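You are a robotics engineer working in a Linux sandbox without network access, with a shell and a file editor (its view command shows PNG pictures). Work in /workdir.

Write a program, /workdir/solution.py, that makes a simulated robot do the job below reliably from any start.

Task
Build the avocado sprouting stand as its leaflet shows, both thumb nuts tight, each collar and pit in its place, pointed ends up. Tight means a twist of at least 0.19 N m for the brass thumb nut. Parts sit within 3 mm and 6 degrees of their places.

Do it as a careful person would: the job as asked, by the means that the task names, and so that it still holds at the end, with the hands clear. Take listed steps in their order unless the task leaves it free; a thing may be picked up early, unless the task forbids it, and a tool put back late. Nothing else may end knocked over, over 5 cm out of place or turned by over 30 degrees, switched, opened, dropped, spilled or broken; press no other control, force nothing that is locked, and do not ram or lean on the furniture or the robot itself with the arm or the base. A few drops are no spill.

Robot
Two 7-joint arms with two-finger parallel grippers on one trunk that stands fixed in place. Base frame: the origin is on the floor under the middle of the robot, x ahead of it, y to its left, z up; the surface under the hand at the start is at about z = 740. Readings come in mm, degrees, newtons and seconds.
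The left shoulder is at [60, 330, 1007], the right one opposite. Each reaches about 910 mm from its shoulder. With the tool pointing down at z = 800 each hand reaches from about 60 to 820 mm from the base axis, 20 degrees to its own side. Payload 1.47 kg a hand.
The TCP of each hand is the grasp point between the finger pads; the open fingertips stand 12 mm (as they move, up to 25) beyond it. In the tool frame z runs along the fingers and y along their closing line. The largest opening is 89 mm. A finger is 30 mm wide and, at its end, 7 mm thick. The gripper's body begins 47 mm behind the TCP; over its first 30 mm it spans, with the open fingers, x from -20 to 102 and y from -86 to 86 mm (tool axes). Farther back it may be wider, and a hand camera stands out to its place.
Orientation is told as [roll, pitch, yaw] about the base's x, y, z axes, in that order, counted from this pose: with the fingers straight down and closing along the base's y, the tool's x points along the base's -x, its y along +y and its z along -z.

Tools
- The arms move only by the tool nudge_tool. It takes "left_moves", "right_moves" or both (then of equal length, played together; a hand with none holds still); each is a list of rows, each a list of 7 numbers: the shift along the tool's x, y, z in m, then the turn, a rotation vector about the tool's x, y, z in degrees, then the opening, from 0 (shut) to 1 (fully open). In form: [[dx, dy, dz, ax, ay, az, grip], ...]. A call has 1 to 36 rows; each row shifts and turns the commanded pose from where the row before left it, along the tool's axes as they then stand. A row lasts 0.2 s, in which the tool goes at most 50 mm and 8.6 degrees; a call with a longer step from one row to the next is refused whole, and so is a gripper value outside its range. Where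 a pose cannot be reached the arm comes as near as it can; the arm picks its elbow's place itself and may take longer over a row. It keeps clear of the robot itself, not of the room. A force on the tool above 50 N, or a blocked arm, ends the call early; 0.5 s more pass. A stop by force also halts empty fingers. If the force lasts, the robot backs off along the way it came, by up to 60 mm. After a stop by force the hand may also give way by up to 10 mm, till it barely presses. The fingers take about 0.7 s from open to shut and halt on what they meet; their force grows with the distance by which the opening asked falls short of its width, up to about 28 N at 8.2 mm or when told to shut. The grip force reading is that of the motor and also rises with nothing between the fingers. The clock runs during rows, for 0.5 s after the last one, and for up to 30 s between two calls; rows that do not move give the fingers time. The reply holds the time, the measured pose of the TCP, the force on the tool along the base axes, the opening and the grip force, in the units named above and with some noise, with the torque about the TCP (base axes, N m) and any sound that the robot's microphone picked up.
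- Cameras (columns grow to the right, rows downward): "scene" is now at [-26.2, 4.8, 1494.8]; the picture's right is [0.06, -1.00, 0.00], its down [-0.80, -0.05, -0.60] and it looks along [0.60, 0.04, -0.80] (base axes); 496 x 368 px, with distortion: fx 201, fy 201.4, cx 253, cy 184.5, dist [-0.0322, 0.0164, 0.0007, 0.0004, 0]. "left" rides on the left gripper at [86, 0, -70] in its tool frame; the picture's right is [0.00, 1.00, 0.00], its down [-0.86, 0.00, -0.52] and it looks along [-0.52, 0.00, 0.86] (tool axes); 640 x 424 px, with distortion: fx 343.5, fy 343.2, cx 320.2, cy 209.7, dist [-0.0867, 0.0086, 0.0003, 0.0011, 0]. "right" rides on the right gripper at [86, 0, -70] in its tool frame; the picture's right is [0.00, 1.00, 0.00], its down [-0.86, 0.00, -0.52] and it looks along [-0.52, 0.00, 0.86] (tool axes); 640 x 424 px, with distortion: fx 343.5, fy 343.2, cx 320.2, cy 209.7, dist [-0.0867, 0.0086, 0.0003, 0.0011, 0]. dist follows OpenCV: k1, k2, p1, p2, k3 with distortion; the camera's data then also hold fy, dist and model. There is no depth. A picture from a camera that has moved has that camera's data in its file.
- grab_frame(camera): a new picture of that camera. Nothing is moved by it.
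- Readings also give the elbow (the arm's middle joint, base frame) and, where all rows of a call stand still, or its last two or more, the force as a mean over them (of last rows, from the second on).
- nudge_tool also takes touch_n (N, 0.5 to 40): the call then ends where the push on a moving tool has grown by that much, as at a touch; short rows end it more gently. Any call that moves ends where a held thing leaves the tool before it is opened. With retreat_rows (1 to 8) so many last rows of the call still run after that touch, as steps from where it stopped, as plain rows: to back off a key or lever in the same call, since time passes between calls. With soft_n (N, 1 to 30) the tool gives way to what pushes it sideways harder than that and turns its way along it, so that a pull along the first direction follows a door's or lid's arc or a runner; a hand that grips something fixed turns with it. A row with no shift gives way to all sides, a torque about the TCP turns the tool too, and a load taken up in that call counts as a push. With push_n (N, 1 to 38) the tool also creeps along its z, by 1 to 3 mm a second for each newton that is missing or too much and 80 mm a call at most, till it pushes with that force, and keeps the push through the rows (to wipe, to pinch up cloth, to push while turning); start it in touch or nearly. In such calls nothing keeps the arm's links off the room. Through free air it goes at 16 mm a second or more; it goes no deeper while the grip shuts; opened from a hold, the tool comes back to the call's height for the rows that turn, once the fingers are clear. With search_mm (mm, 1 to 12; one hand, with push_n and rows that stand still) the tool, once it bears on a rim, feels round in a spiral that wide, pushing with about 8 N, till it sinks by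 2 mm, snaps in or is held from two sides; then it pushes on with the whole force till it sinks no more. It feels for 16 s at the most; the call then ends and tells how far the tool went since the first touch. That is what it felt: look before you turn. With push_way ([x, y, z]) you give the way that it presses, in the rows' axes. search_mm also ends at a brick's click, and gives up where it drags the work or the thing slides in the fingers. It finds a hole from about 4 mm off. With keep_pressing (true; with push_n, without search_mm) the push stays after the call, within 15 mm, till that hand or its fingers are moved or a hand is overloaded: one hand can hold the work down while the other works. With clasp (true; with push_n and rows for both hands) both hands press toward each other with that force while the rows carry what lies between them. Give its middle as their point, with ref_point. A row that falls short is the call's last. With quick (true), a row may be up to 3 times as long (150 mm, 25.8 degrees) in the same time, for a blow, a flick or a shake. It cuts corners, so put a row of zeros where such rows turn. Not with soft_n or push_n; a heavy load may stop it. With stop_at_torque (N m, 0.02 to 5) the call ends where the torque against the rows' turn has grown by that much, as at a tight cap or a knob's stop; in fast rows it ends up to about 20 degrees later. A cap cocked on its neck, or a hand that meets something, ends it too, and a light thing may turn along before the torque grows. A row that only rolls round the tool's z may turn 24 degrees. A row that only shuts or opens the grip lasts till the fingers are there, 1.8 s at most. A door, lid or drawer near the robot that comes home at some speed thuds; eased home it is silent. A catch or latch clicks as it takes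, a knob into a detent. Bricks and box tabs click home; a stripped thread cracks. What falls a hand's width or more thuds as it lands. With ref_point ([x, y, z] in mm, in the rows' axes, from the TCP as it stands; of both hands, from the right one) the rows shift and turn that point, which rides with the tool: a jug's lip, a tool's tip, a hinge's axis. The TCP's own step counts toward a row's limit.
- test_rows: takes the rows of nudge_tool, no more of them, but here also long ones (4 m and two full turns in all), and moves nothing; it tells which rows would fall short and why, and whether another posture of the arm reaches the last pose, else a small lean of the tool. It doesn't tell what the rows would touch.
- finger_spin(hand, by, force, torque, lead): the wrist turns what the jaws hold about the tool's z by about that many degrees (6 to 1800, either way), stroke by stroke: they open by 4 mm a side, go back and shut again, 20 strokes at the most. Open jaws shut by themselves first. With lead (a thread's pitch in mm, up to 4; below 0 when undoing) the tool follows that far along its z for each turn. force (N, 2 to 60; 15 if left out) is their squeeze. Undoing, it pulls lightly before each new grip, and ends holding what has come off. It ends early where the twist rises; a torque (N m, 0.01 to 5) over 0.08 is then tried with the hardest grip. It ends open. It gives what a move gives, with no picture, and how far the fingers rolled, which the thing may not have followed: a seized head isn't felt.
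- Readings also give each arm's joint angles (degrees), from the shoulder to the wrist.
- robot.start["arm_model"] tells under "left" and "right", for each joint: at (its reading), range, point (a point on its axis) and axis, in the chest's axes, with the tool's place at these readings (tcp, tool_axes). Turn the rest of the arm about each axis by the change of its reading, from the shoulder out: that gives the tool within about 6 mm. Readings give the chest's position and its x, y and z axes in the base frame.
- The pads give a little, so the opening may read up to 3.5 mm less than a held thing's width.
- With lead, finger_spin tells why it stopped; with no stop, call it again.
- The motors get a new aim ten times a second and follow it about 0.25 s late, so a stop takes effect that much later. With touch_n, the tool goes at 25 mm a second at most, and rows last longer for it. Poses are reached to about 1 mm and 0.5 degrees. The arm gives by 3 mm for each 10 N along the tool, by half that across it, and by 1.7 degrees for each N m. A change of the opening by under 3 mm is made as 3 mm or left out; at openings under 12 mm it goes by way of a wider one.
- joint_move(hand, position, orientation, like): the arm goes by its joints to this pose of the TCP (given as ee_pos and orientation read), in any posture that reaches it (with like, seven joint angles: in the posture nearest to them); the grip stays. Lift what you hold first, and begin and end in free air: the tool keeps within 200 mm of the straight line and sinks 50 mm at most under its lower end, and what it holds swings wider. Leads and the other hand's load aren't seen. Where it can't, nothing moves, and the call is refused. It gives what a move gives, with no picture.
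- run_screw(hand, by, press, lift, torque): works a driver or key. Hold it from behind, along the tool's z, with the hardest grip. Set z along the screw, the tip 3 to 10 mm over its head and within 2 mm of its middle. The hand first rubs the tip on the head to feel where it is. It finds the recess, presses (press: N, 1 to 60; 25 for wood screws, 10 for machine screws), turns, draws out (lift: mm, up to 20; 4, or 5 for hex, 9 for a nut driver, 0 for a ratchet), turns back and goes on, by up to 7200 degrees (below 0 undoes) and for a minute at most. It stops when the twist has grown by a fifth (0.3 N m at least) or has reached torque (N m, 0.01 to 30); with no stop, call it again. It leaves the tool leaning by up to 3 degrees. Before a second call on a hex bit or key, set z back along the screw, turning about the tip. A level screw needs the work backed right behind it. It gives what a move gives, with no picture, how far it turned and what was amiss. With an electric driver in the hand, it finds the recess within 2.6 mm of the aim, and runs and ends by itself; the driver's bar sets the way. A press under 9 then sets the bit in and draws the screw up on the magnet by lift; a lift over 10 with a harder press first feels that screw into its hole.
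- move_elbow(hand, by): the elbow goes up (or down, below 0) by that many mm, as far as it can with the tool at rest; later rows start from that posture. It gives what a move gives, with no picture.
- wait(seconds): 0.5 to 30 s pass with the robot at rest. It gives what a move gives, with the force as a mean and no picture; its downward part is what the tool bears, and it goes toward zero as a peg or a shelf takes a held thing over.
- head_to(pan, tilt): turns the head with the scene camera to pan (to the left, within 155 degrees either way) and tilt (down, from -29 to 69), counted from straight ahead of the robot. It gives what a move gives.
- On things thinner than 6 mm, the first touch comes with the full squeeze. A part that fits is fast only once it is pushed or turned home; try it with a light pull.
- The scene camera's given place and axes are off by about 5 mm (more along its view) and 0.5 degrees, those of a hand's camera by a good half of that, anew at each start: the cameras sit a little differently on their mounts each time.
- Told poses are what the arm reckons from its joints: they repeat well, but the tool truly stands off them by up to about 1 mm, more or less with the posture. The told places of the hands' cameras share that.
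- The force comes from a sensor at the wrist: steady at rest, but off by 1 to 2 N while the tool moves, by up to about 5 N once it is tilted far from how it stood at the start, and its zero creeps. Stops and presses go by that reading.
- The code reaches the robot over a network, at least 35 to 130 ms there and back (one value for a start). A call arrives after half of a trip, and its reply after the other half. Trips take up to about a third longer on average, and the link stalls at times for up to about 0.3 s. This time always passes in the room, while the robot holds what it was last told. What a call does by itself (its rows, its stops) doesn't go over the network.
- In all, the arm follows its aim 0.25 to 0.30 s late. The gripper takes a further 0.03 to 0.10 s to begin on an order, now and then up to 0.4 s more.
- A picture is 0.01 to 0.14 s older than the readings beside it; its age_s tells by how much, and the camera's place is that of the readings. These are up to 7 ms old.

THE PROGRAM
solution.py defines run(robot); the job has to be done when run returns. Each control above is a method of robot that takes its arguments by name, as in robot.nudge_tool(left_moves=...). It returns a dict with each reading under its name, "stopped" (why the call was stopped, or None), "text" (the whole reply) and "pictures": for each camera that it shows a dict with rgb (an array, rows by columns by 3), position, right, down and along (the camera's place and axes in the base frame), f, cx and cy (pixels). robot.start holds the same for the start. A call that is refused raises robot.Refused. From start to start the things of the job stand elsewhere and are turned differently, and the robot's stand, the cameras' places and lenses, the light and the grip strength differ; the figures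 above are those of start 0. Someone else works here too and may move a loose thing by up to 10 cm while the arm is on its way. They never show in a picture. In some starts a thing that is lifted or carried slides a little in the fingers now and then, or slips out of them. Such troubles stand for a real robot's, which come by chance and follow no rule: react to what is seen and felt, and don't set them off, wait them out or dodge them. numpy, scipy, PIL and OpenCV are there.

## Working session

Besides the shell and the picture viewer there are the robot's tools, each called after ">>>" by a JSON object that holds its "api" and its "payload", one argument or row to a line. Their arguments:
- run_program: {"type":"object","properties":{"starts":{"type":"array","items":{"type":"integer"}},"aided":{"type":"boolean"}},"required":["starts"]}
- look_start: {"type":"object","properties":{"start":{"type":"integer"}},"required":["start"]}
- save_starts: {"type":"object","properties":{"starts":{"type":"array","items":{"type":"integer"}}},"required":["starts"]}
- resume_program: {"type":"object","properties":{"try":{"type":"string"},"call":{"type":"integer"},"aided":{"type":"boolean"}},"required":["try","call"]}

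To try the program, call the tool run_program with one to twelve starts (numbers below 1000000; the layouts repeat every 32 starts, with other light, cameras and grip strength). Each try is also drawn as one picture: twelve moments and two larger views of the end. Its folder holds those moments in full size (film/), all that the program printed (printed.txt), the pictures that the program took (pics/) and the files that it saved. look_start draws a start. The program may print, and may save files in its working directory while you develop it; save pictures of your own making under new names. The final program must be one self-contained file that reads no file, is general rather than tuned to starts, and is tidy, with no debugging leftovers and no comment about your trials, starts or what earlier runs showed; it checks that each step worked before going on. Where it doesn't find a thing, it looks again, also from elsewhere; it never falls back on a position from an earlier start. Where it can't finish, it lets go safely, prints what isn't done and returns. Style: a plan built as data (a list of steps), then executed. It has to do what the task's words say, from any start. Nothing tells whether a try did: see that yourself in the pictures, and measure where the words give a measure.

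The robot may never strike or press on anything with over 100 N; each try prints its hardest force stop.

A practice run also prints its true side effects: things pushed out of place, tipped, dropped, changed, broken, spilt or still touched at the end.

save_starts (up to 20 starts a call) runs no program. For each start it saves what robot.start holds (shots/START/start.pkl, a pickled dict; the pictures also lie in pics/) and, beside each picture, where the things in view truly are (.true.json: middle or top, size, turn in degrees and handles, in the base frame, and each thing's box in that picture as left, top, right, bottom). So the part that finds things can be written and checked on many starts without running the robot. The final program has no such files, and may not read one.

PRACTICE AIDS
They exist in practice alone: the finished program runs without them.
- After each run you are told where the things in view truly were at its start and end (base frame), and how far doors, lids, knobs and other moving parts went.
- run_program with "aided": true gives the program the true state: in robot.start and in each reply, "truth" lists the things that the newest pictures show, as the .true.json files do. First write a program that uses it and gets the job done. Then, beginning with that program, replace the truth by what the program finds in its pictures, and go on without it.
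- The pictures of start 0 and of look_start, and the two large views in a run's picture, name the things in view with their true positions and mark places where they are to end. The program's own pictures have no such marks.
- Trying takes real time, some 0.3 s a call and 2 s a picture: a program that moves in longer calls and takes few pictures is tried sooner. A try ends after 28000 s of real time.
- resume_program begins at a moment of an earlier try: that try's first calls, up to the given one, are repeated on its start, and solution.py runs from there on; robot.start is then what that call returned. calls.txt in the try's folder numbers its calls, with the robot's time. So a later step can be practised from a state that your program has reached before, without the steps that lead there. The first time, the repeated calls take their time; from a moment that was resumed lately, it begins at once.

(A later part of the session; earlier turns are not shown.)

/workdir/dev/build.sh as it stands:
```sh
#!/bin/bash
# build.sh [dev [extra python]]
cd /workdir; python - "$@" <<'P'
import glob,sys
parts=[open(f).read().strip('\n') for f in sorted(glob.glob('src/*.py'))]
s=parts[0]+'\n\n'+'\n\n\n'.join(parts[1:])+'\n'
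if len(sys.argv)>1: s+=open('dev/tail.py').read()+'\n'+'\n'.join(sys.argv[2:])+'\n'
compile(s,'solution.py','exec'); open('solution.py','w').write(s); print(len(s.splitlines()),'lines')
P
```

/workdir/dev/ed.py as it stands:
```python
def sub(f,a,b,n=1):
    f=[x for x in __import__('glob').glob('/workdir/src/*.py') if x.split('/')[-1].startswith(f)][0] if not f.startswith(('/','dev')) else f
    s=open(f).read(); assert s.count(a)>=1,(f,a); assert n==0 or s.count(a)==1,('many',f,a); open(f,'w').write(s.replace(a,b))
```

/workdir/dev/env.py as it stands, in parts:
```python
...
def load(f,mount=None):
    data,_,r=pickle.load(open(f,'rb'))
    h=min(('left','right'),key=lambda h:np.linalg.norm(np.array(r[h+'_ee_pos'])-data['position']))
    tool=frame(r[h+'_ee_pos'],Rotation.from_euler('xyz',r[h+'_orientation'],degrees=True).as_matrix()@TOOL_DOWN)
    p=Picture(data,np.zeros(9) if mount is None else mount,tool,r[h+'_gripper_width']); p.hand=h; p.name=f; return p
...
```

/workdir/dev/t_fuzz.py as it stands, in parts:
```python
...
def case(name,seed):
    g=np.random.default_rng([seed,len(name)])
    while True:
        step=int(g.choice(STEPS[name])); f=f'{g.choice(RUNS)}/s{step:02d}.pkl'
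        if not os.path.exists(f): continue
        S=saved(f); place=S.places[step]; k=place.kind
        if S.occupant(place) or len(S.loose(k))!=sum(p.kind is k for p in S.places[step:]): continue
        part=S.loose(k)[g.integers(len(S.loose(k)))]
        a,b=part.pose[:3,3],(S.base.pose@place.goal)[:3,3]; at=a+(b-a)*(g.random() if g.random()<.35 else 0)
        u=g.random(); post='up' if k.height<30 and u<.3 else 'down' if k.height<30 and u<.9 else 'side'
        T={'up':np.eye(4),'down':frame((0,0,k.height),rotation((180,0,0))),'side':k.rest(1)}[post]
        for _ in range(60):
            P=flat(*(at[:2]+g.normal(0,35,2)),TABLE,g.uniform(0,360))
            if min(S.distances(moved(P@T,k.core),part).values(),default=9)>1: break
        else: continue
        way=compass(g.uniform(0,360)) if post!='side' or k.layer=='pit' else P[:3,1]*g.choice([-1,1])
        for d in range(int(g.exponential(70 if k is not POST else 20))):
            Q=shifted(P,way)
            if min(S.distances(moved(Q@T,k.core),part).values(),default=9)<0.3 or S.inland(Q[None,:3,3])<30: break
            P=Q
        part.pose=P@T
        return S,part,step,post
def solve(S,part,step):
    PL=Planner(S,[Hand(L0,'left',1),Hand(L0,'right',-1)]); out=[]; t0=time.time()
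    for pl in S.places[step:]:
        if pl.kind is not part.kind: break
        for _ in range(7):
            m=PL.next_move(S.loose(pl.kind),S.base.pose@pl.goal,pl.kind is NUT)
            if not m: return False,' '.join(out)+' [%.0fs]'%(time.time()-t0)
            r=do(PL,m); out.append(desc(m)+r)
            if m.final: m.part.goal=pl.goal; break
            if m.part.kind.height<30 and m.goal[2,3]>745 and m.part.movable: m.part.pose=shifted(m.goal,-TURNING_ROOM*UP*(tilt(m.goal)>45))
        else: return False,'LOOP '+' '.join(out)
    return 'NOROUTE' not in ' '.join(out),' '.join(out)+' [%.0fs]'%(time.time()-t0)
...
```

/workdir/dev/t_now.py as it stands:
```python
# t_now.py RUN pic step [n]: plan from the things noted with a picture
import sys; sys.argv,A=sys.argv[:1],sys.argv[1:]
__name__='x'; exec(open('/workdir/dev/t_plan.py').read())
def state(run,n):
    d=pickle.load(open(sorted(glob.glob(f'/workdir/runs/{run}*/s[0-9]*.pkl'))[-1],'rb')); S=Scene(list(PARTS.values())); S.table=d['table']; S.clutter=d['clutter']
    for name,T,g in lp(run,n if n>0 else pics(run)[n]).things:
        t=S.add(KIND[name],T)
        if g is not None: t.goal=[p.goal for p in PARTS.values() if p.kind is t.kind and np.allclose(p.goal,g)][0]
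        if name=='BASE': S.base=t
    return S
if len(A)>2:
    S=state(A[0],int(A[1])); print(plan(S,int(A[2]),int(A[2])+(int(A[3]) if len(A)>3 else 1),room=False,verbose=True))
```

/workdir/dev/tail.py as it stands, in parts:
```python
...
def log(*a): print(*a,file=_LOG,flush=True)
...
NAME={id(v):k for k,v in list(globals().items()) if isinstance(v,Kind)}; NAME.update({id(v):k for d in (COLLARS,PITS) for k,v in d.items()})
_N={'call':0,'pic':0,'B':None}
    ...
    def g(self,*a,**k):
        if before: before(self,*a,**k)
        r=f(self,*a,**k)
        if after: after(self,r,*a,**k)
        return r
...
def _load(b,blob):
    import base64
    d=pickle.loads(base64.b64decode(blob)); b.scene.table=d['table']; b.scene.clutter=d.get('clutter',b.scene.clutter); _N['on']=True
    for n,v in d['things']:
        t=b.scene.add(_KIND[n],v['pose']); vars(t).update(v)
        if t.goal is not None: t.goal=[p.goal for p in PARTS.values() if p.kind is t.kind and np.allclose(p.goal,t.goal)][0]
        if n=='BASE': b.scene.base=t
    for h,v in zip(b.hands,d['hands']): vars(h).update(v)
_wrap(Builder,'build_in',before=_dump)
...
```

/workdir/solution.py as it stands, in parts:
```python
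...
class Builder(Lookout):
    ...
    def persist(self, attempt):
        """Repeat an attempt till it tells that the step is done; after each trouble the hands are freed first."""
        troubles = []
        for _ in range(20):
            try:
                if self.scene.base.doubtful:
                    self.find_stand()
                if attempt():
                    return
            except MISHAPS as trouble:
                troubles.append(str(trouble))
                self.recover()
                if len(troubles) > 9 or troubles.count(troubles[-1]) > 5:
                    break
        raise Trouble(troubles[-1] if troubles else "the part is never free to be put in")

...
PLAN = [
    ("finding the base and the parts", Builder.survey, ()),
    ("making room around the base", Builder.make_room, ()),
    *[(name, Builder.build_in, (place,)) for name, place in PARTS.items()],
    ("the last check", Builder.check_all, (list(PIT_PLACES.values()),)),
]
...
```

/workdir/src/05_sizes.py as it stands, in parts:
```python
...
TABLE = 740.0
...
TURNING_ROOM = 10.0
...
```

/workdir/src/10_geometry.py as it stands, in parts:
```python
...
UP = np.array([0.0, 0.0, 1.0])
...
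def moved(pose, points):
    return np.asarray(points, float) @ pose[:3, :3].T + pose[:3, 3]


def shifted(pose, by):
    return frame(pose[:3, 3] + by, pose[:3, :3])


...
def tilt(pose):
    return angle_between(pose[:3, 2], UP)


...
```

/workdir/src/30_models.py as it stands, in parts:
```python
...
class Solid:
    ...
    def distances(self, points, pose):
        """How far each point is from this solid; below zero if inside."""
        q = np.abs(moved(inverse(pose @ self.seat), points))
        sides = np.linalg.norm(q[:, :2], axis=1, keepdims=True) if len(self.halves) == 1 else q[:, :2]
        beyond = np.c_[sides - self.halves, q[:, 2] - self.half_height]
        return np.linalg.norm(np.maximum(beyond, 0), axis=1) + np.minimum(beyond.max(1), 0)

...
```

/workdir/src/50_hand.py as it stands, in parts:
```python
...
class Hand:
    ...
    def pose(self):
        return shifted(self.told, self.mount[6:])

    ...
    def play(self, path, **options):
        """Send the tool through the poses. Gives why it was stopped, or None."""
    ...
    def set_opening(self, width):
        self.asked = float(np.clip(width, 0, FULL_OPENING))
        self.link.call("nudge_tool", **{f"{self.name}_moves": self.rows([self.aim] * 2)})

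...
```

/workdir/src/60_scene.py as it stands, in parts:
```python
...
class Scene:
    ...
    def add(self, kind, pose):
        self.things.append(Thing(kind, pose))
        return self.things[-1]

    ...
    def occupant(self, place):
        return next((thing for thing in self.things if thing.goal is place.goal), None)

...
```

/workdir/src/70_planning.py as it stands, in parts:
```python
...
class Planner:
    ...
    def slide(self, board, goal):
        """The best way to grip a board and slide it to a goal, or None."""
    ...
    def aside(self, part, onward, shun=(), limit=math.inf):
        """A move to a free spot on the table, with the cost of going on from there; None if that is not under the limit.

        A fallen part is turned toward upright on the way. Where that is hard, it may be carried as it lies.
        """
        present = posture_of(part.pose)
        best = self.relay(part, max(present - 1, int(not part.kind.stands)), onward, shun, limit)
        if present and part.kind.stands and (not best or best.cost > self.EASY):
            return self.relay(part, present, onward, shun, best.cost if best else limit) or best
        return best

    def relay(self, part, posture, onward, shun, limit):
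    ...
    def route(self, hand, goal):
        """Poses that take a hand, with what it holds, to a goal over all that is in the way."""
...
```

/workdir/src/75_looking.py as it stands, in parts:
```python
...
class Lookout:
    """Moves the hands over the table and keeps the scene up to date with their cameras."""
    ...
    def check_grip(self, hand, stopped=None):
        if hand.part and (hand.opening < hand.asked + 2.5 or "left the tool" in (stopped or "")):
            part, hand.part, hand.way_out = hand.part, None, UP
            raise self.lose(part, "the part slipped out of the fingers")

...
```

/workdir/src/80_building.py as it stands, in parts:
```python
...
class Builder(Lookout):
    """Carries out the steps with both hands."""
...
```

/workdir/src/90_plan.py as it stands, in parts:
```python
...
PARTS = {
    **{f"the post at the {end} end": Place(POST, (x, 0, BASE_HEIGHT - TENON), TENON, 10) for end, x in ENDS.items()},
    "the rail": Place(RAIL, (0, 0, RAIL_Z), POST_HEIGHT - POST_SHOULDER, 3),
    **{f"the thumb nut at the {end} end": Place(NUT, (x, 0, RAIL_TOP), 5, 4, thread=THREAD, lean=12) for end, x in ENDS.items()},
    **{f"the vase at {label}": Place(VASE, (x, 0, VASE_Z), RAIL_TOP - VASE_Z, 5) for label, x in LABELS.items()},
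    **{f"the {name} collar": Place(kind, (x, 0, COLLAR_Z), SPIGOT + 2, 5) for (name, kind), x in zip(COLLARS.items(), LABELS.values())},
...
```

```bash
cd /workdir && export OMP_NUM_THREADS=1 OPENBLAS_NUM_THREADS=1; cat dev/resume.py; grep -n "EXAMINED VASE" -B16 runs/021_start178/log.txt | grep "#\|EXAM" | head -8 | cut -c1-120; tail -3 runs/021_start178/calls.txt
```

```text
# resume.py RUN step|r [laststep] [extra py] -> builds solution.py, prints try/call
import sys,glob,pickle,base64,subprocess,os
run=glob.glob(f'/workdir/runs/{sys.argv[1]}*')[0]; r=sys.argv[2]=='r'; i=-1 if r else int(sys.argv[2]); j=int(sys.argv[3]) if len(sys.argv)>3 else 99
f=f'{run}/s{i:02d}.pkl' if not r else [x for x in (f'{run}/r00.pkl',f'{run}/s00.pkl') if os.path.exists(x)][0]
raw=open(f,'rb').read(); t=pickle.loads(raw)['t']
rows=[l.split() for l in open(run+'/calls.txt') if l[0].isdigit()]
n=[int(r[0]) for r in rows if abs(float(r[1])-t)<0.051 and r[3] not in('grab_frame','test_rows')]
x=f"Builder.survey=lambda b:_load(b,{base64.b64encode(raw)!r})\nPLAN[1:]=PLAN[{i+2}:{j+3}]\n"+"\n".join(open(a[1:]).read() if a[0]=='@' else a for a in sys.argv[4:])
subprocess.run(['/workdir/dev/build.sh','dev',x]); print('try',os.path.basename(run),'call',n)
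494-  #402 t1133 l nudge_ n17  p[700.8  65.4 883. ] a[-102.4    0.2    0. ] F[ 0.4 -1.6  0.7] w88.7  q[ 10  56  26  50 -
495-  #404 t1137 l nudge_ n15  p[703.9  63.5 863.1] a[157.5   0.   -0.2] F[ 0.4 -1.7  0.5] w88.7  q[  6  61  39  50 -34 
496-  #406 t1141 l nudge_ n15  p[ 412.   331.  1046.1] a[-179.8   31.3    0.4] F[ 0.2 -1.   0.6] w88.7  q[-30 -55  24 15
497-  #407 t1142 l joint_ n0  p[ 412.9  330.6 1045.6] a[180.   30.8   0.1] F[ 0.5 -1.2  0.6] w88.7  
498-  #408 t1147 l nudge_ n21  p[700.4  65.4 882.7] a[57.6 -0.2 -0.1] F[ 0.5 -1.3  0.2] w88.7  q[  25   53   -5   52    
510:EXAMINED VASE True [725.9 104.9 761.1] [-0.1 -1.  -0. ] 
513-  #410 t1155 l nudge_ n3  p[701.8  63.8 874.8] a[57.6 -0.2 -0.2] F[ 0.6 -1.6  0.2] w88.7  
514-  #412 t1159 l nudge_ n15  p[702.6  63.2 864.6] a[157.5  -0.   -0.1] F[ 0.5 -1.2  0.7] w88.7  q[ 32  56 -21  51  18 
447 1256.4 s grab_frame
448 1267.0 s nudge_tool
449 1267.2 s grab_frame
```

```bash
cd /workdir && cat > dev/resume.py <<'E'
# resume.py RUN step|r|pN [laststep] [extra py|@file] -> builds solution.py, prints try/call   (pN: things as of picture N)
import sys,glob,pickle,base64,subprocess,os
run=glob.glob(f'/workdir/runs/{sys.argv[1]}*')[0]; a=sys.argv[2]; j=int(sys.argv[3]) if len(sys.argv)>3 else 99
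rows=[l.split() for l in open(run+'/calls.txt') if l[0].isdigit()]
if a[0]=='p':
    p=pickle.load(open(f'{run}/p{int(a[1:]):03d}.pkl','rb')); off=len(rows)-p.get('total',len(rows))
    grabs=[k for k,r in enumerate(rows) if r[3]=='grab_frame']; npics=len(glob.glob(run+'/p[0-9]*.pkl')); k=grabs[len(grabs)-1-npics+int(a[1:])-1]
    while rows[k][3] in('grab_frame','test_rows'): k-=1
    n=[int(rows[k][0])]; t=float(rows[k][1])
    S=[(pickle.load(open(f,'rb')),f) for f in glob.glob(run+'/[sr][0-9]*.pkl')]; d,f=max((x for x in S if x[0]['t']<=t+.1),key=lambda x:x[0]['t']); i=int(f[-6:-4]) if f[-7]=='s' else -1
    homes={nm:v.get('home') for nm,v in d['things'] if nm in('BASE','RACK','HOLDER')}
    d['things']=[(nm,dict(pose=T,goal=g,doubtful=bool(g is None and abs(T[2,2])<.9 and nm!='leafy'),**({'home':homes[nm]} if homes.get(nm) is not None else {}))) for nm,T,g in p['things']]
    for h in d['hands']: h.pop('aim'); h.pop('asked')
    raw=pickle.dumps(d)
else:
    i=-1 if a=='r' else int(a)
    f=f'{run}/s{i:02d}.pkl' if i>=0 else [x for x in (f'{run}/r00.pkl',f'{run}/s00.pkl') if os.path.exists(x)][0]
    raw=open(f,'rb').read(); t=pickle.loads(raw)['t']
    n=[int(r[0]) for r in rows if abs(float(r[1])-t)<0.051 and r[3] not in('grab_frame','test_rows')]
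x=f"Builder.survey=lambda b:_load(b,{base64.b64encode(raw)!r})\nPLAN[1:]=PLAN[{i+2}:{j+3}]\n"+"\n".join(open(a[1:]).read() if a[0]=='@' else a for a in sys.argv[4:])
subprocess.run(['/workdir/dev/build.sh','dev',x]); print('try',os.path.basename(run),'call',n,'step',i)
E
python - <<'E'
exec(open('/workdir/dev/ed.py').read())
sub('dev/tail.py',"    for h,v in zip(b.hands,d['hands']): vars(h).update(v)","    for h,v in zip(b.hands,d['hands']): vars(h).update(v); h.aim=v.get('aim',h.pose)")
sub('80','''        for _ in range(20):
            try:
                if self.scene.base.doubtful:''','''        for _ in range(30):
            try:
                if self.scene.base.doubtful:''')
sub('80','''if len(troubles) > 9 or troubles.count(troubles[-1]) > 5:''','''if troubles.count(troubles[-1]) > 7:''')
E
python dev/resume.py 021_start178 p142 7
```

```text
2484 lines
try 021_start178 call [404] step 7
```

>>> {"api": "resume_program", "payload": {
  "try": "021_start178",
  "call": 404,
  "aided": true
}}

```text
start 178: the program ran to its end; ended at 1296 s after 62 calls; force stops 0; side effects: none; picture: runs/022_start178/film.png
truly, at the start (base frame, mm): sprouting stand base middle [653.0, -33.0, 751.0], turned 86.0 degrees; stand post middle [574.0, 257.0, 791.0], turned -86.0 degrees; stand post middle [578.0, 202.0, 791.0], turned -86.0 degrees; vase rail middle [513.0, -292.0, 762.0], turned 97.0 degrees; glass vase middle [679.0, 214.0, 790.0], turned -45.0 degrees; white pit collar middle [527.0, -387.0, 749.0], turned 175.0 degrees; bare avocado pit middle [728.0, -337.0, 809.0], turned -88.0 degrees; glass vase middle [751.0, -26.0, 790.0], turned 111.0 degrees; teal pit collar middle [496.0, -293.0, 749.0], turned 127.0 degrees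; sprouted avocado pit middle [731.0, -397.0, 807.0], turned -88.0 degrees; glass vase middle [384.0, 48.0, 790.0], turned -72.0 degrees; yellow pit collar middle [814.0, -396.0, 749.0], turned 39.0 degrees; leafy avocado pit middle [640.0, -326.0, 755.0], turned -174.0 degrees; bamboo stake middle [732.0, -432.0, 852.0], turned -88.0 degrees; brass thumb nut middle [451.0, 100.0, 748.0], turned -31.0 degrees; brass thumb nut middle [453.0, -18.0, 748.0], turned 119.0 degrees
truly, at the end (base frame, mm): sprouting stand base middle [634.0, -64.0, 751.0], turned 85.0 degrees; stand post middle [644.0, 66.0, 793.0], turned -97.0 degrees; stand post middle [623.0, -193.0, 793.0], turned 173.0 degrees; vase rail middle [633.0, -64.0, 824.0], turned 86.0 degrees; glass vase middle [633.0, -64.0, 806.0], turned -80.0 degrees; white pit collar middle [527.0, -387.0, 749.0], turned 175.0 degrees; bare avocado pit middle [728.0, -337.0, 809.0], turned -88.0 degrees; glass vase middle [640.0, 14.0, 806.0], turned -86.0 degrees; teal pit collar middle [496.0, -293.0, 749.0], turned 127.0 degrees; sprouted avocado pit middle [731.0, -397.0, 807.0], turned -88.0 degrees; glass vase middle [627.0, -141.0, 806.0], turned -61.0 degrees; yellow pit collar middle [814.0, -396.0, 749.0], turned 39.0 degrees; leafy avocado pit middle [640.0, -326.0, 755.0], turned -174.0 degrees; bamboo stake middle [732.0, -432.0, 852.0], turned -88.0 degrees; brass thumb nut middle [623.0, -193.0, 837.0], turned -80.0 degrees; brass thumb nut middle [644.0, 66.0, 837.0], turned 118.0 degrees
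The stand is built.
```

```bash
cd /workdir && grep -v "^    study\|^    meas" runs/022_start178/log.txt | cut -c1-190 | grep -v "nudge_ n[0-9]*  p" | head -70
```

```text
STEP 7 the vase at IN LEAF t1136.8 cpu 1
  #2 t1142 l joint_ n0  p[ 412.8  330.3 1045.6] a[-179.9   30.9    0. ] F[ 0.3 -1.5  0.6] w88.7  
  #8 t1156 l joint_ n0  p[ 412.6  330.1 1045.5] a[-179.7   31.     0.1] F[ 0.4 -1.2  0.7] w88.7  
EXAMINED VASE True [719.4   4.9 761.8] [0.1 1.  0. ] TRUE t90 [723.0, 55.0, 763.0]
  MOVE BASE [651.9 -33.2 740. ] right final=False to [631.9 -67.8 740. ] cost 19 [-94.   0.   0.] c2 [-94.   0.   0.] c2
  #21 t1207 r nudge_ n1 {'touch_n': 6} p[ 642.8 -154.4  836.6] a[-94.    0.2  -0.1] F[ 0.4 -0.1 -0.3] w84.0  
  #24 t1212 r nudge_ n11 {'touch_n': 15} p[ 623.1 -186.1  836.6] a[-94.1   0.4   0.2] F[ 1.9  3.3 -0.2] w59.8  q[  9  29   6 100  -4  51 -69]
EXAMINED leafy True [ 644.8 -366.2  758.7] [-0.1  1.  -0.1] TRUE t93 [640.0, -326.0, 755.0]
  #36 t1236 l joint_ n0  p[ 412.8  330.6 1045. ] a[179.8  30.8  -0.3] F[ 0.4 -0.8  0.7] w88.7  
EXAMINED VASE True [746.9   3.  762.2] [0.1 1.  0. ] TRUE t90 [750.0, 53.0, 763.0]
  MOVE VASE [746.9   3.  762.2] left final=True to [639.4  13.3 756. ] cost 51 [-97. -29.  10.] c22 [106.  60.  -0.] c29
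  #44 t1260 l joint_ n0  p[ 412.7  330.2 1044.7] a[179.7  30.9  -0. ] F[ 0.5 -1.1  0.5] w58.1  
  #48 t1268 l nudge_ n1 {'touch_n': 6} p[752.4 106.7 774.7] a[-96.6 -29.1  10.4] F[ 0.6 -1.2  0.6] w58.1  
    hold p18 (1.5, 0.05, 0.05) ag0.68 [ 0.3 -0.  -0.  -0.  -0.   0. ]
    hold p18 (4, 5, 6) ag0.90 [ 0.7 -0.  -0.1 -0.  -0.7  0. ]
    hold p18 (0.05, 5, 3) ag0.88 [ 0.  -0.  -0.  -0.  -0.8 -0. ]
    hold p19 (0.05, 5, 3) ag0.74 [-0.   0.  -0.  -0.   0.3 -0. ]
    hold p19 (4, 5, 6) ag0.89 [ 0.4  0.   1.8 -0.   4.9 -0. ]
    home [636.9  26.5 859.9]
  #56 t1287 l nudge_ n36 {'touch_n': 5} p[637.6  25.9 865.6] a[105.2  60.2  -0. ] F[ 0.5 -1.2 -0.6] w45.2  q[-40  64  69 112   5  10 -82]
  #57 t1289 l nudge_ n6 {'touch_n': 5} p[637.3  25.7 859.7] a[105.1  60.3   0.1] F[ 0.4 -1.2  0.9] w45.2 STOP row 6: touch 
LOWER VASE True pecks 0 [ 0.4 -1.2 -0.1] tilt 0.2
SITS VASE True 1 [ 0.8 -0.  -0. ] tilt 0.0 [0. 0.] TRUE t0 [640.0, 14.0, 806.0]
END t1296 cpu 32 pics 20
```

View /workdir/runs/022_start178/film.png

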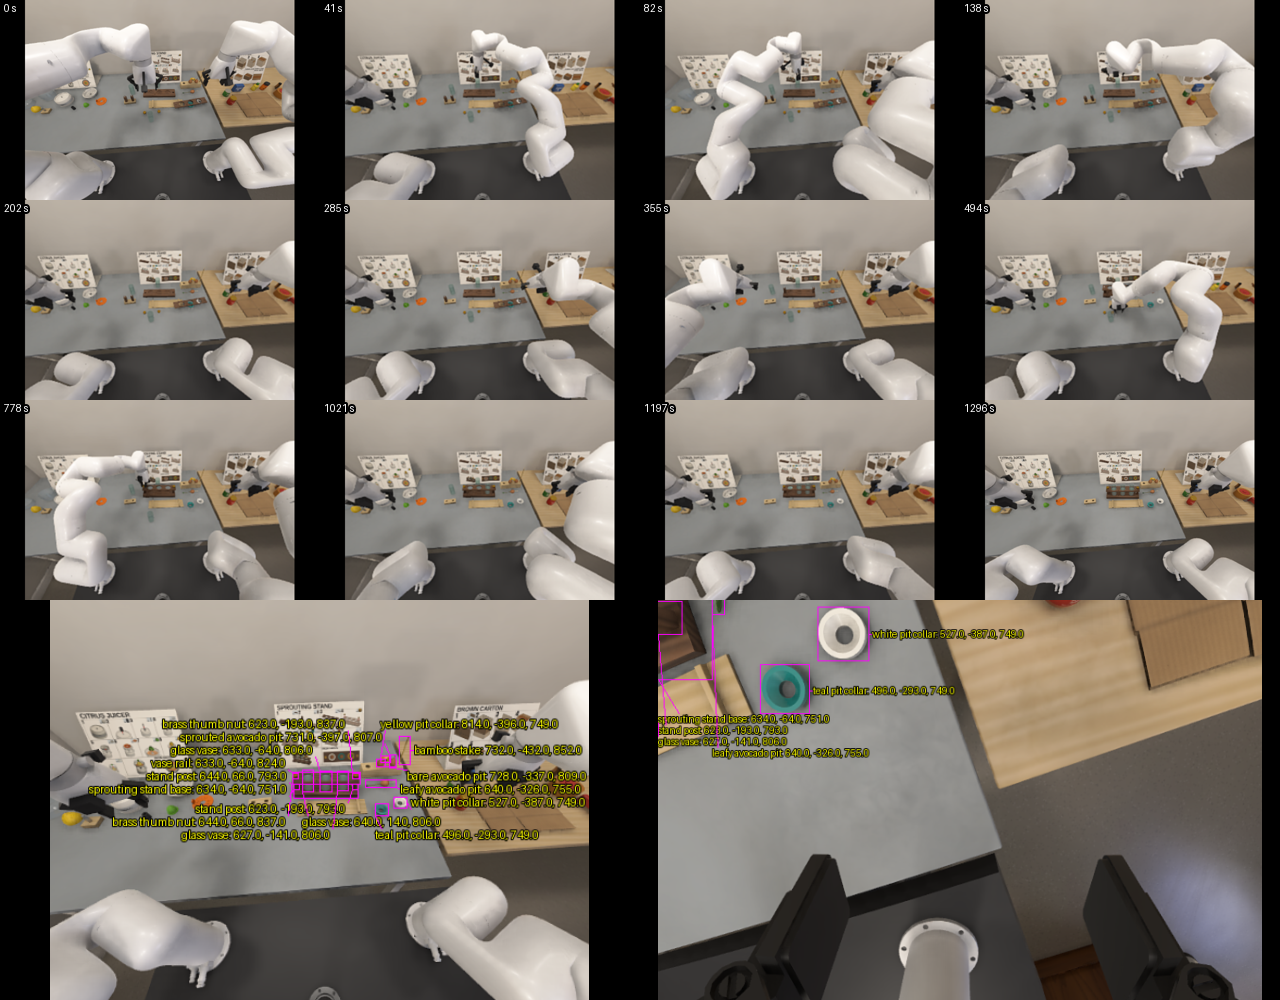

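```bash
cd /workdir && cat > /tmp/x.py <<'E'
def _x(b):
    m=b.planner.slide(b.scene.base,shifted(b.scene.base.pose,(-8,85,0))); log(m and m.cost); b.slide(m)
PLAN[1:]=[('x',_x,())]
E
python dev/resume.py 021_start178 p142 7 @/tmp/x.py
```

```text
2487 lines
try 021_start178 call [404] step 7
```

>>> {"api": "resume_program", "payload": {
  "try": "021_start178",
  "call": 404,
  "aided": true
}}

```text
start 178: the program ran to its end; ended at 1166 s after 13 calls; force stops 0; side effects: none; picture: runs/023_start178/film.png
truly, at the start (base frame, mm): sprouting stand base middle [653.0, -33.0, 751.0], turned 86.0 degrees; stand post middle [574.0, 257.0, 791.0], turned -86.0 degrees; stand post middle [578.0, 202.0, 791.0], turned -86.0 degrees; vase rail middle [513.0, -292.0, 762.0], turned 97.0 degrees; glass vase middle [679.0, 214.0, 790.0], turned -45.0 degrees; white pit collar middle [527.0, -387.0, 749.0], turned 175.0 degrees; bare avocado pit middle [728.0, -337.0, 809.0], turned -88.0 degrees; glass vase middle [751.0, -26.0, 790.0], turned 111.0 degrees; teal pit collar middle [496.0, -293.0, 749.0], turned 127.0 degrees; sprouted avocado pit middle [731.0, -397.0, 807.0], turned -88.0 degrees; glass vase middle [384.0, 48.0, 790.0], turned -72.0 degrees; yellow pit collar middle [814.0, -396.0, 749.0], turned 39.0 degrees; leafy avocado pit middle [640.0, -326.0, 755.0], turned -174.0 degrees; bamboo stake middle [732.0, -432.0, 852.0], turned -88.0 degrees; brass thumb nut middle [451.0, 100.0, 748.0], turned -31.0 degrees; brass thumb nut middle [453.0, -18.0, 748.0], turned 119.0 degrees
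truly, at the end (base frame, mm): sprouting stand base middle [646.0, 48.0, 751.0], turned 86.0 degrees; stand post middle [656.0, 177.0, 793.0], turned -97.0 degrees; stand post middle [636.0, -82.0, 793.0], turned 173.0 degrees; vase rail middle [645.0, 47.0, 824.0], turned 86.0 degrees; glass vase middle [645.0, 48.0, 806.0], turned -80.0 degrees; white pit collar middle [527.0, -387.0, 749.0], turned 175.0 degrees; bare avocado pit middle [728.0, -337.0, 809.0], turned -88.0 degrees; glass vase middle [750.0, 53.0, 763.0], turned -4.0 degrees; teal pit collar middle [496.0, -293.0, 749.0], turned 127.0 degrees; sprouted avocado pit middle [731.0, -397.0, 807.0], turned -88.0 degrees; glass vase middle [639.0, -30.0, 806.0], turned -61.0 degrees; yellow pit collar middle [814.0, -396.0, 749.0], turned 39.0 degrees; leafy avocado pit middle [640.0, -326.0, 755.0], turned -174.0 degrees; bamboo stake middle [732.0, -432.0, 852.0], turned -88.0 degrees; brass thumb nut middle [636.0, -82.0, 837.0], turned -80.0 degrees; brass thumb nut middle [656.0, 177.0, 837.0], turned 118.0 degrees
The stand is built.
```

```bash
cd /workdir
export OMP_NUM_THREADS=1 OPENBLAS_NUM_THREADS=1; time timeout 570 python dev/t_fuzz.py POST,NUT,COLLAR,PIT,STAKE,VASE 0 12 -v | cut -c1-130
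```

```text
ok   POST0 side [624. 221.] POST:r10/10c7 VASE>T:l-0/0c108 POST>T:l0/0c87 POST:l40/-50c39 [4s]
ok   POST1 side [476. 273.] POST>T:l40/40c112 POST:r-40/50c37 [1s]
ok   POST2 side [466. 236.] POST>T:l-20/-20c77 POST:r-40/50c40 [1s]
ok   POST3 side [588. 108.] POST:l20/20c9 POST>T:r0/-0c82 POST:l-40/50c37 [2s]
ok   POST4 side [558.  84.] POST:l-0/0c2 POST:l-20/70c54 [0s]
FAIL POST5 side [559. -62.]  [5s]
ok   POST6 side [554. 237.] POST:l0/0c1 POST>T:l10/10c73 POST:r-30/60c38 [2s]
ok   POST7 side [576.  -9.] BASE>T:l0/0c34[20.  0.] POST:r-30/60c47 [4s]
ok   POST8 side [548.  99.] BASE>T:l0/0c26[40.  0.] POST:l-30/60c45 [11s]
ok   POST9 side [670. 314.] POST>T:l20/20c73 POST:r-40/50c37 [1s]
ok   POST10 side [605.  91.] POST:l-0/0c2 POST>T:r20/20c73 POST:r-40/50c37 [1s]
ok   POST11 side [581.   7.] BASE>T:r-0/-0c39[40.  0.] POST:l-40/50c40 [5s]
ok   NUT0 down [399. 168.] NUT>T:l55/-35c134 NUT>T:r-30/60c60 NUT:l0/0c5 [19s]
ok   NUT1 side [424. 303.] NUT:l-0/-0c5 leaf>T:l6/10c113 NUT>T:l55/-35c64 NUT:r0/-0c5 [29s]
FAIL NUT2 down [461. 239.] HOLD>T:l-15/-15c22[20.  0.] NUT>T:l-10/-10c137 [28s]
ok   NUT3 up [604. 454.] NUT:l0/-0c5 NUT>T:l0/0c26 NUT:r0/-0c5 [1s]
FAIL NUT4 down [779. 143.] NUT:l0/-0c5 VASE>T:l10/10c169 NUT>T:l20/20c146 [115s]
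FAIL NUT5 down [509.  39.]  [39s]
ok   NUT6 up [481. -56.] NUT:r0/-0c7 NUT>T:l20/20c42 NUT:l0/-0c5 [1s]
ok   NUT7 up [674. 290.] NUT>T:l-10/-10c29 NUT:r0/-0c5 [1s]
FAIL NUT8 down [535. 345.] NUT>T:l-0/-0c136 [20s]
ok   NUT9 down [588.  35.] BASE>T:r-0/-0c15[ 20. -35.] NUT>T:r55/-35c135 NUT>T:l-30/60c60 NUT:r0/-0c5 [126s]
ok   NUT10 up [ 582. -124.] NUT:r0/-0c7 NUT>T:l40/40c86 NUT:l0/-0c5 [1s]
ok   NUT11 up [630. 233.] NUT:l0/-0c7 NUT>T:l30/30c50 NUT:r0/-0c5 [2s]
FAIL COLLAR0 down [517.  16.]  [77s]
FAIL COLLAR1 down [ 549. -106.] yell>T:r-10/-10c124 [17s]
ok   COLLAR2 side [358. 177.] yell:l-35/55c35 [1s]
ok   COLLAR3 down [ 400. -115.] teal>T:r-40/50c110 teal:r-35/55c32 [13s]
ok   COLLAR4 up [ 455. -197.] teal:l0/-0c3 [0s]
FAIL COLLAR5 down [558.  72.] whit>T:l20/20c136 [70s]
FAIL COLLAR6 down [ 561. -143.] yell>T:r-0/-0c110 [14s]
FAIL COLLAR7 down [ 561. -155.] yell>T:r-0/-0c110 [13s]
FAIL COLLAR8 down [ 564. -265.] yell>T:r-0/-0c110 [13s]
ok   COLLAR9 up [ 583. -358.] whit:r10/10c4 [0s]
FAIL COLLAR10 down [ 594. -136.] yell>T:r-0/-0c110 [13s]
FAIL COLLAR11 down [ 604. -180.] teal>T:r-0/-0c111 [19s]
ok   PIT0 side [ 670. -381.] RACK>T:r0/0c31[20.  0.] spro:r-20/70c90 [16s]
ok   PIT1 side [701. -65.] BASE>T:l-0/-0c43[-17. -10.] bare>T:r-17/-20c116 bare:r-30/60c58 [16s]
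ok   PIT2 side [599.  23.] spro>T:l20/20c86 spro:l-30/60c60 [6s]
ok   PIT3 side [708.  76.] BASE>T:r-0/-0c80[   0. -100.] bare>T:l-5/-10c128 bare:r-30/60c54 [43s]
ok   PIT4 side [ 516. -155.] bare:r-30/60c60 [1s]
ok   PIT5 side [ 513. -315.] bare:r-30/60c58 [1s]
ok   PIT6 side [716. 178.] bare>T:l-10/-10c142 bare:r-30/60c58 [11s]
ok   PIT7 side [540. 189.] bare>T:l-10/-10c101 bare:r-30/60c58 [5s]
ok   PIT8 side [582. 229.] bare>T:l15/10c145 bare:r-30/60c58 [15s]
ok   PIT9 side [ 826. -369.] bare>T:r10/10c91 bare:r-30/60c59 [5s]
FAIL PIT10 side [ 716. -159.]  [13s]
ok   PIT11 side [573. -22.] bare>T:r-5/-5c124 bare:l-30/60c58 [10s]
ok   STAKE0 side [ 730. -549.] STAK>T:r20/20c117 STAK:l-30/60c58 [4s]
ok   STAKE1 side [ 675. -521.] STAK>T:r-0/0c118 STAK:l-30/60c58 [4s]
ok   STAKE2 side [ 802. -535.] STAK>T:r20/20c128 STAK:l-30/60c63 [4s]
FAIL STAKE3 side [ 847. -375.]  [1s]
FAIL STAKE4 side [ 896. -388.]  [1s]
ok   STAKE5 side [ 723. -504.] STAK:r40/-50c104 [3s]
ok   STAKE6 side [ 692. -306.] STAK:r-20/70c112 [5s]
ok   STAKE7 side [ 728. -407.] STAK>T:r-0/-0c110 STAK:l-30/60c59 [4s]
ok   STAKE8 side [ 692. -402.] STAK>T:r-0/-0c112 STAK:l-30/60c51 [4s]
ok   STAKE9 side [ 635. -471.] STAK>T:r0/0c123 STAK:l-30/60c58 [5s]
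ok   STAKE10 side [ 643. -424.] STAK:r-20/70c110 [4s]
ok   STAKE11 side [ 688. -298.] STAK>T:r0/0c146 STAK:r-30/60c58 [4s]
ok   VASE0 side [664. 193.] VASE:r20/20c8 VASE>T:l-0/0c56 VASE:r-40/50c32 [10s]
ok   VASE1 side [619. 538.] VASE:l-0/0c2 VASE:l-20/70c63 [1s]
ok   VASE2 side [734.  48.] VASE>T:l20/20c69 VASE:l-40/50c32 [10s]
ok   VASE3 side [677. 186.] VASE:r-0/0c2 VASE:r20/20c8 VASE>T:l-0/0c58 VASE:r-40/50c32 [10s]
ok   VASE4 side [726. -15.] VASE:r10/10c3 VASE>T:r0/0c65 VASE:l-40/50c34 [10s]
ok   VASE5 side [695. -51.] BASE>T:r-0/-0c57[  0. -40.] VASE>T:l40/40c114 VASE:r30/-60c37 [39s]
ok   VASE6 side [707. 238.] VASE:l-0/0c2 VASE:l10/10c3 VASE>T:l-0/0c69 VASE:r-40/50c35 [9s]
ok   VASE7 side [795. 278.] VASE:l10/10c3 VASE>T:l0/0c59 VASE:r-40/50c32 [9s]
ok   VASE8 side [770. 179.] VASE:l10/10c3 VASE>T:l0/-0c77 VASE:r-40/50c32 [11s]
ok   VASE9 side [916. 399.] VASE>T:l18/20c98 VASE:r-40/50c33 [11s]
ok   VASE10 side [693. 103.] VASE:l10/10c3 VASE:r10/10c3 VASE:l-40/50c34 [1s]
ok   VASE11 side [649. 268.] VASE:l10/10c4 VASE>T:l-0/0c56 VASE:r-40/50c32 [8s]
POST 11 of 12
NUT 8 of 12
COLLAR 4 of 12
PIT 11 of 12
STAKE 10 of 12
VASE 12 of 12
real	8m15.518s
user	16m17.986s
sys	0m0.571s
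```

```bash
cd /workdir && python - <<'E'
exec(open('/workdir/dev/ed.py').read())
sub('dev/t_fuzz.py',"m.part.pose=shifted(m.goal,-TURNING_ROOM*UP*(tilt(m.goal)>45))","m.part.pose=shifted(m.goal,(TABLE-moved(m.goal,m.part.kind.core)[:,2].min())*UP)")
sub('dev/t_fuzz.py',"S.distances(moved(P@T,k.core),part)","S.distances(moved(P@T,k.core)+2.5*UP,part)")
sub('dev/t_fuzz.py',"S.distances(moved(Q@T,k.core),part)","S.distances(moved(Q@T,k.core)+2.5*UP,part)")
E
cat > dev/x_drop.py <<'E'
# practice only: open the fingers in mid-carry now and then; go on after a failed step
_D={'rng':None,'done':set(),'p':globals().get('DROP',{})}
_travel=Lookout.travel
def travel(self,hand,goal):
    if _D['rng'] is None: _D['rng']=np.random.default_rng(int(abs(self.link.robot.start['left_ee_pos'][0]*10+self.scene.base.pose[0,3]*7)) if self.scene.base else None) if self.scene.base else None
    if hand.part and _N.get('step') not in _D['done'] and 'step' in _N and hand.part.kind is list(PARTS.values())[_N['step']].kind:
        _D['done'].add(_N['step']); g=_D['rng']
        if g.random()<_D['p'].get(NAME[id(hand.part.kind)],_D['p'].get('*',0.4)):
            start=hand.aim; path=self.planner.route(hand,goal); up=[i for i,p in enumerate(path) if p[2,3]>start[2,3]+60] or [len(path)//2]
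            k=up[0] if g.random()<.6 else int(g.integers(up[0],max(up[0]+1,len(path)-1)))
            if not hand.play(path[:k+1]):
                log('DROP',NAME[id(hand.part.kind)],(hand.pose@hand.hold)[:3,3]); w=hand.asked; hand.set_opening(w+22); hand.set_opening(max(w,0))
            self.check_grip(hand,'left the tool')
    return _travel(self,hand,goal)
Lookout.travel=travel
_bi=Builder.build_in; _BAD=set()
def build_in(self,place):
    i=list(PARTS.values()).index(place)
    if (i in range(8,14) and (i-3 in _BAD)) or (i>2 and _BAD&{0,1,2}) or (i==2 and _BAD&{0,1}): _BAD.add(i); return
    try: _bi(self,place)
    except Trouble as e: log('GAVEUP',i,e); print('GAVEUP',i,e); _BAD.add(i)
Builder.build_in=build_in
_ca=Builder.check_all
Builder.check_all=lambda s,P:_ca(s,[p for p in P if s.scene.occupant(p)])
E
export OMP_NUM_THREADS=1 OPENBLAS_NUM_THREADS=1; time timeout 570 python dev/t_fuzz.py NUT,COLLAR 0 9 -v | cut -c1-130; cat dev/sum.py
```

```text
ok   NUT0 down [399. 168.] NUT>T:l55/-35c134 NUT>T:r-30/60c60 NUT:l0/0c5 [19s]
ok   NUT1 side [424. 303.] NUT:l-0/-0c5 leaf>T:l6/10c113 NUT>T:l55/-35c64 NUT:r0/-0c5 [30s]
ok   NUT2 down [461. 239.] HOLD>T:l-15/-15c22[20.  0.] NUT>T:l-10/-10c137 NUT>T:r55/-35c133 NUT>T:l-30/60c64 NUT:r0/0c8 [41s]
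ok   NUT3 up [604. 454.] NUT:l0/-0c5 NUT>T:l0/0c26 NUT:r0/-0c5 [1s]
FAIL NUT4 down [779. 143.] LOOP NUT:l0/-0c5 VASE>T:l10/10c169 NUT>T:l20/20c146 NUT>T:l-0/-0c134 NUT>T:l-0/-0c134 NUT>T:l-0/-0c134 
FAIL NUT5 down [566.  23.] LOOP NUT>T:l20/20c154 NUT>T:l-0/-0c135 NUT>T:l-0/-0c135 NUT>T:l-0/-0c135 NUT>T:l-0/-0c135 NUT>T:l-0/-0c
ok   NUT6 up [481. -56.] NUT:r0/-0c7 NUT>T:l20/20c42 NUT:l0/-0c5 [1s]
ok   NUT7 up [674. 290.] NUT>T:l-10/-10c29 NUT:r0/-0c5 [1s]
ok   NUT8 down [535. 345.] NUT>T:l-0/-0c136 NUT>T:l55/-35c134 NUT>T:r-30/60c60 NUT:r0/-0c5 [31s]
FAIL COLLAR0 down [543.  35.] LOOP teal>T:l-0/-0c116 teal>T:l-0/-0c109 teal>T:l-0/-0c109 teal>T:l-0/-0c109 teal>T:l-0/-0c109 teal>
FAIL COLLAR1 down [ 549. -132.] LOOP yell>T:r10/10c126 yell>T:r-0/-0c110 yell>T:r-0/-0c110 yell>T:r-0/-0c110 yell>T:r-0/-0c110 yel
ok   COLLAR2 side [358. 177.] yell:l-35/55c35 [1s]
ok   COLLAR3 down [ 400. -115.] teal>T:r-40/50c110 teal:r-35/55c32 [14s]
ok   COLLAR4 up [ 455. -197.] teal:l0/-0c3 [0s]
FAIL COLLAR5 down [588.  41.] LOOP whit>T:l-10/-10c117 whit>T:l-0/-0c110 whit>T:l-0/-0c110 whit>T:l-0/-0c110 whit>T:l-0/-0c110 whi
FAIL COLLAR6 down [ 561. -143.] LOOP yell>T:r-0/-0c110 yell>T:r-0/-0c110 yell>T:r-0/-0c110 yell>T:r-0/-0c110 yell>T:r-0/-0c110 yel
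ok   COLLAR7 down [ 561. -155.] yell>T:r-0/-0c110 yell>T:r-40/50c110 yell:r-35/55c31 [27s]
ok   COLLAR8 down [ 564. -265.] yell>T:r-0/-0c110 yell>T:r-40/50c109 yell:r-35/55c31 [27s]
NUT 7 of 9
COLLAR 5 of 9
# sum.py RUNPREFIX [-v] -> compact summary of each run
import sys,glob,re,pickle,os,numpy as np
for d in sorted(glob.glob(f'/workdir/runs/{sys.argv[1]}*'),key=lambda d:int(d.split('start')[-1])):
    L=open(d+'/log.txt').read().split('\n'); s=int(d.split('start')[-1])
    pk=[f"{l.split()[1][:4]}{l.split()[4]}{'' if l.split()[2]=='True' else '!'}" for l in L if l.startswith('LOWER') and l.split()[4]!='0']
    step=None; tr=[]
    for l in L:
        if l.startswith('STEP'): step=l.split()[1]
        if l.startswith('TROUBLE'): tr.append(f"{step}:{l[8:].replace('the ','')[:34]}")
        if l.startswith('SITS') and 'False' in l: tr.append(f"{step}:sits{l.split()[3]}")
        if l.startswith('Traceback'): tr.append('CRASH')
        if 'final=False' in l: tr.append(f"{step}:relay {l.split()[1]}")
    end=[l for l in L if l.startswith('END')]
    print(f"== {os.path.basename(d)} L{s%32} step{step}",end[0] if end else '', open(d+'/printed.txt').read().strip()[:60].replace('\n',' | '),'\n   pecks',' '.join(pk),'\n   ','; '.join(tr))
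    if os.path.exists(d+'/truth_end.pkl'):
        th=pickle.load(open(d+'/truth_end.pkl','rb')); b=[t for t in th if t['name']=='sprouting stand base']
        if b:
            a=np.radians(b[0]['yaw']); R=np.array([[np.cos(a),np.sin(a)],[-np.sin(a),np.cos(a)]]); out=[]
            for t in th:
                if any(k in t['name'] for k in('avocado','stake')) and 'rack' not in t['name']:
                    q=R@(np.array(t['centre'][:2])-b[0]['centre'][:2]); out.append(f"{t['name'].split()[0][:5]}({q[0]:.0f},{q[1]:.0f},{t['centre'][2]:.0f})t{t['tilt']}")
            print('   ',' '.join(out))
real	7m28.193s
user	14m38.717s
sys	0m0.403s
```

```bash
cd /workdir && python - <<'E'
exec(open('/workdir/dev/ed.py').read())
sub('70','''self.relay(part, present, onward, shun, best.cost if best else limit) or best''','''self.relay(part, present, onward, shun, best.cost - 35 if best else limit) or best''')
sub('dev/sum.py',"        if l.startswith('Traceback')","        if l.startswith(('DROP','GAVEUP')): tr.append(f\"{step}:{l.split()[0]}\")\n        if l.startswith('EXAMINED') and 'TRUE' in l: tr.append('ex'+l.split()[2][0]+'/'+l.split('TRUE')[1].split()[0])\n        if l.startswith('Traceback')")
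sub('dev/sum.py',"if l.startswith('TROUBLE'):","if l.startswith('TROUBLE') and not (tr and 'DROP' in tr[-1]):")
E
dev/build.sh dev "DROP={'*':.4,'STAKE':.7,'POST':.3}" "$(cat dev/x_drop.py)"
```

```text
2506 lines
```

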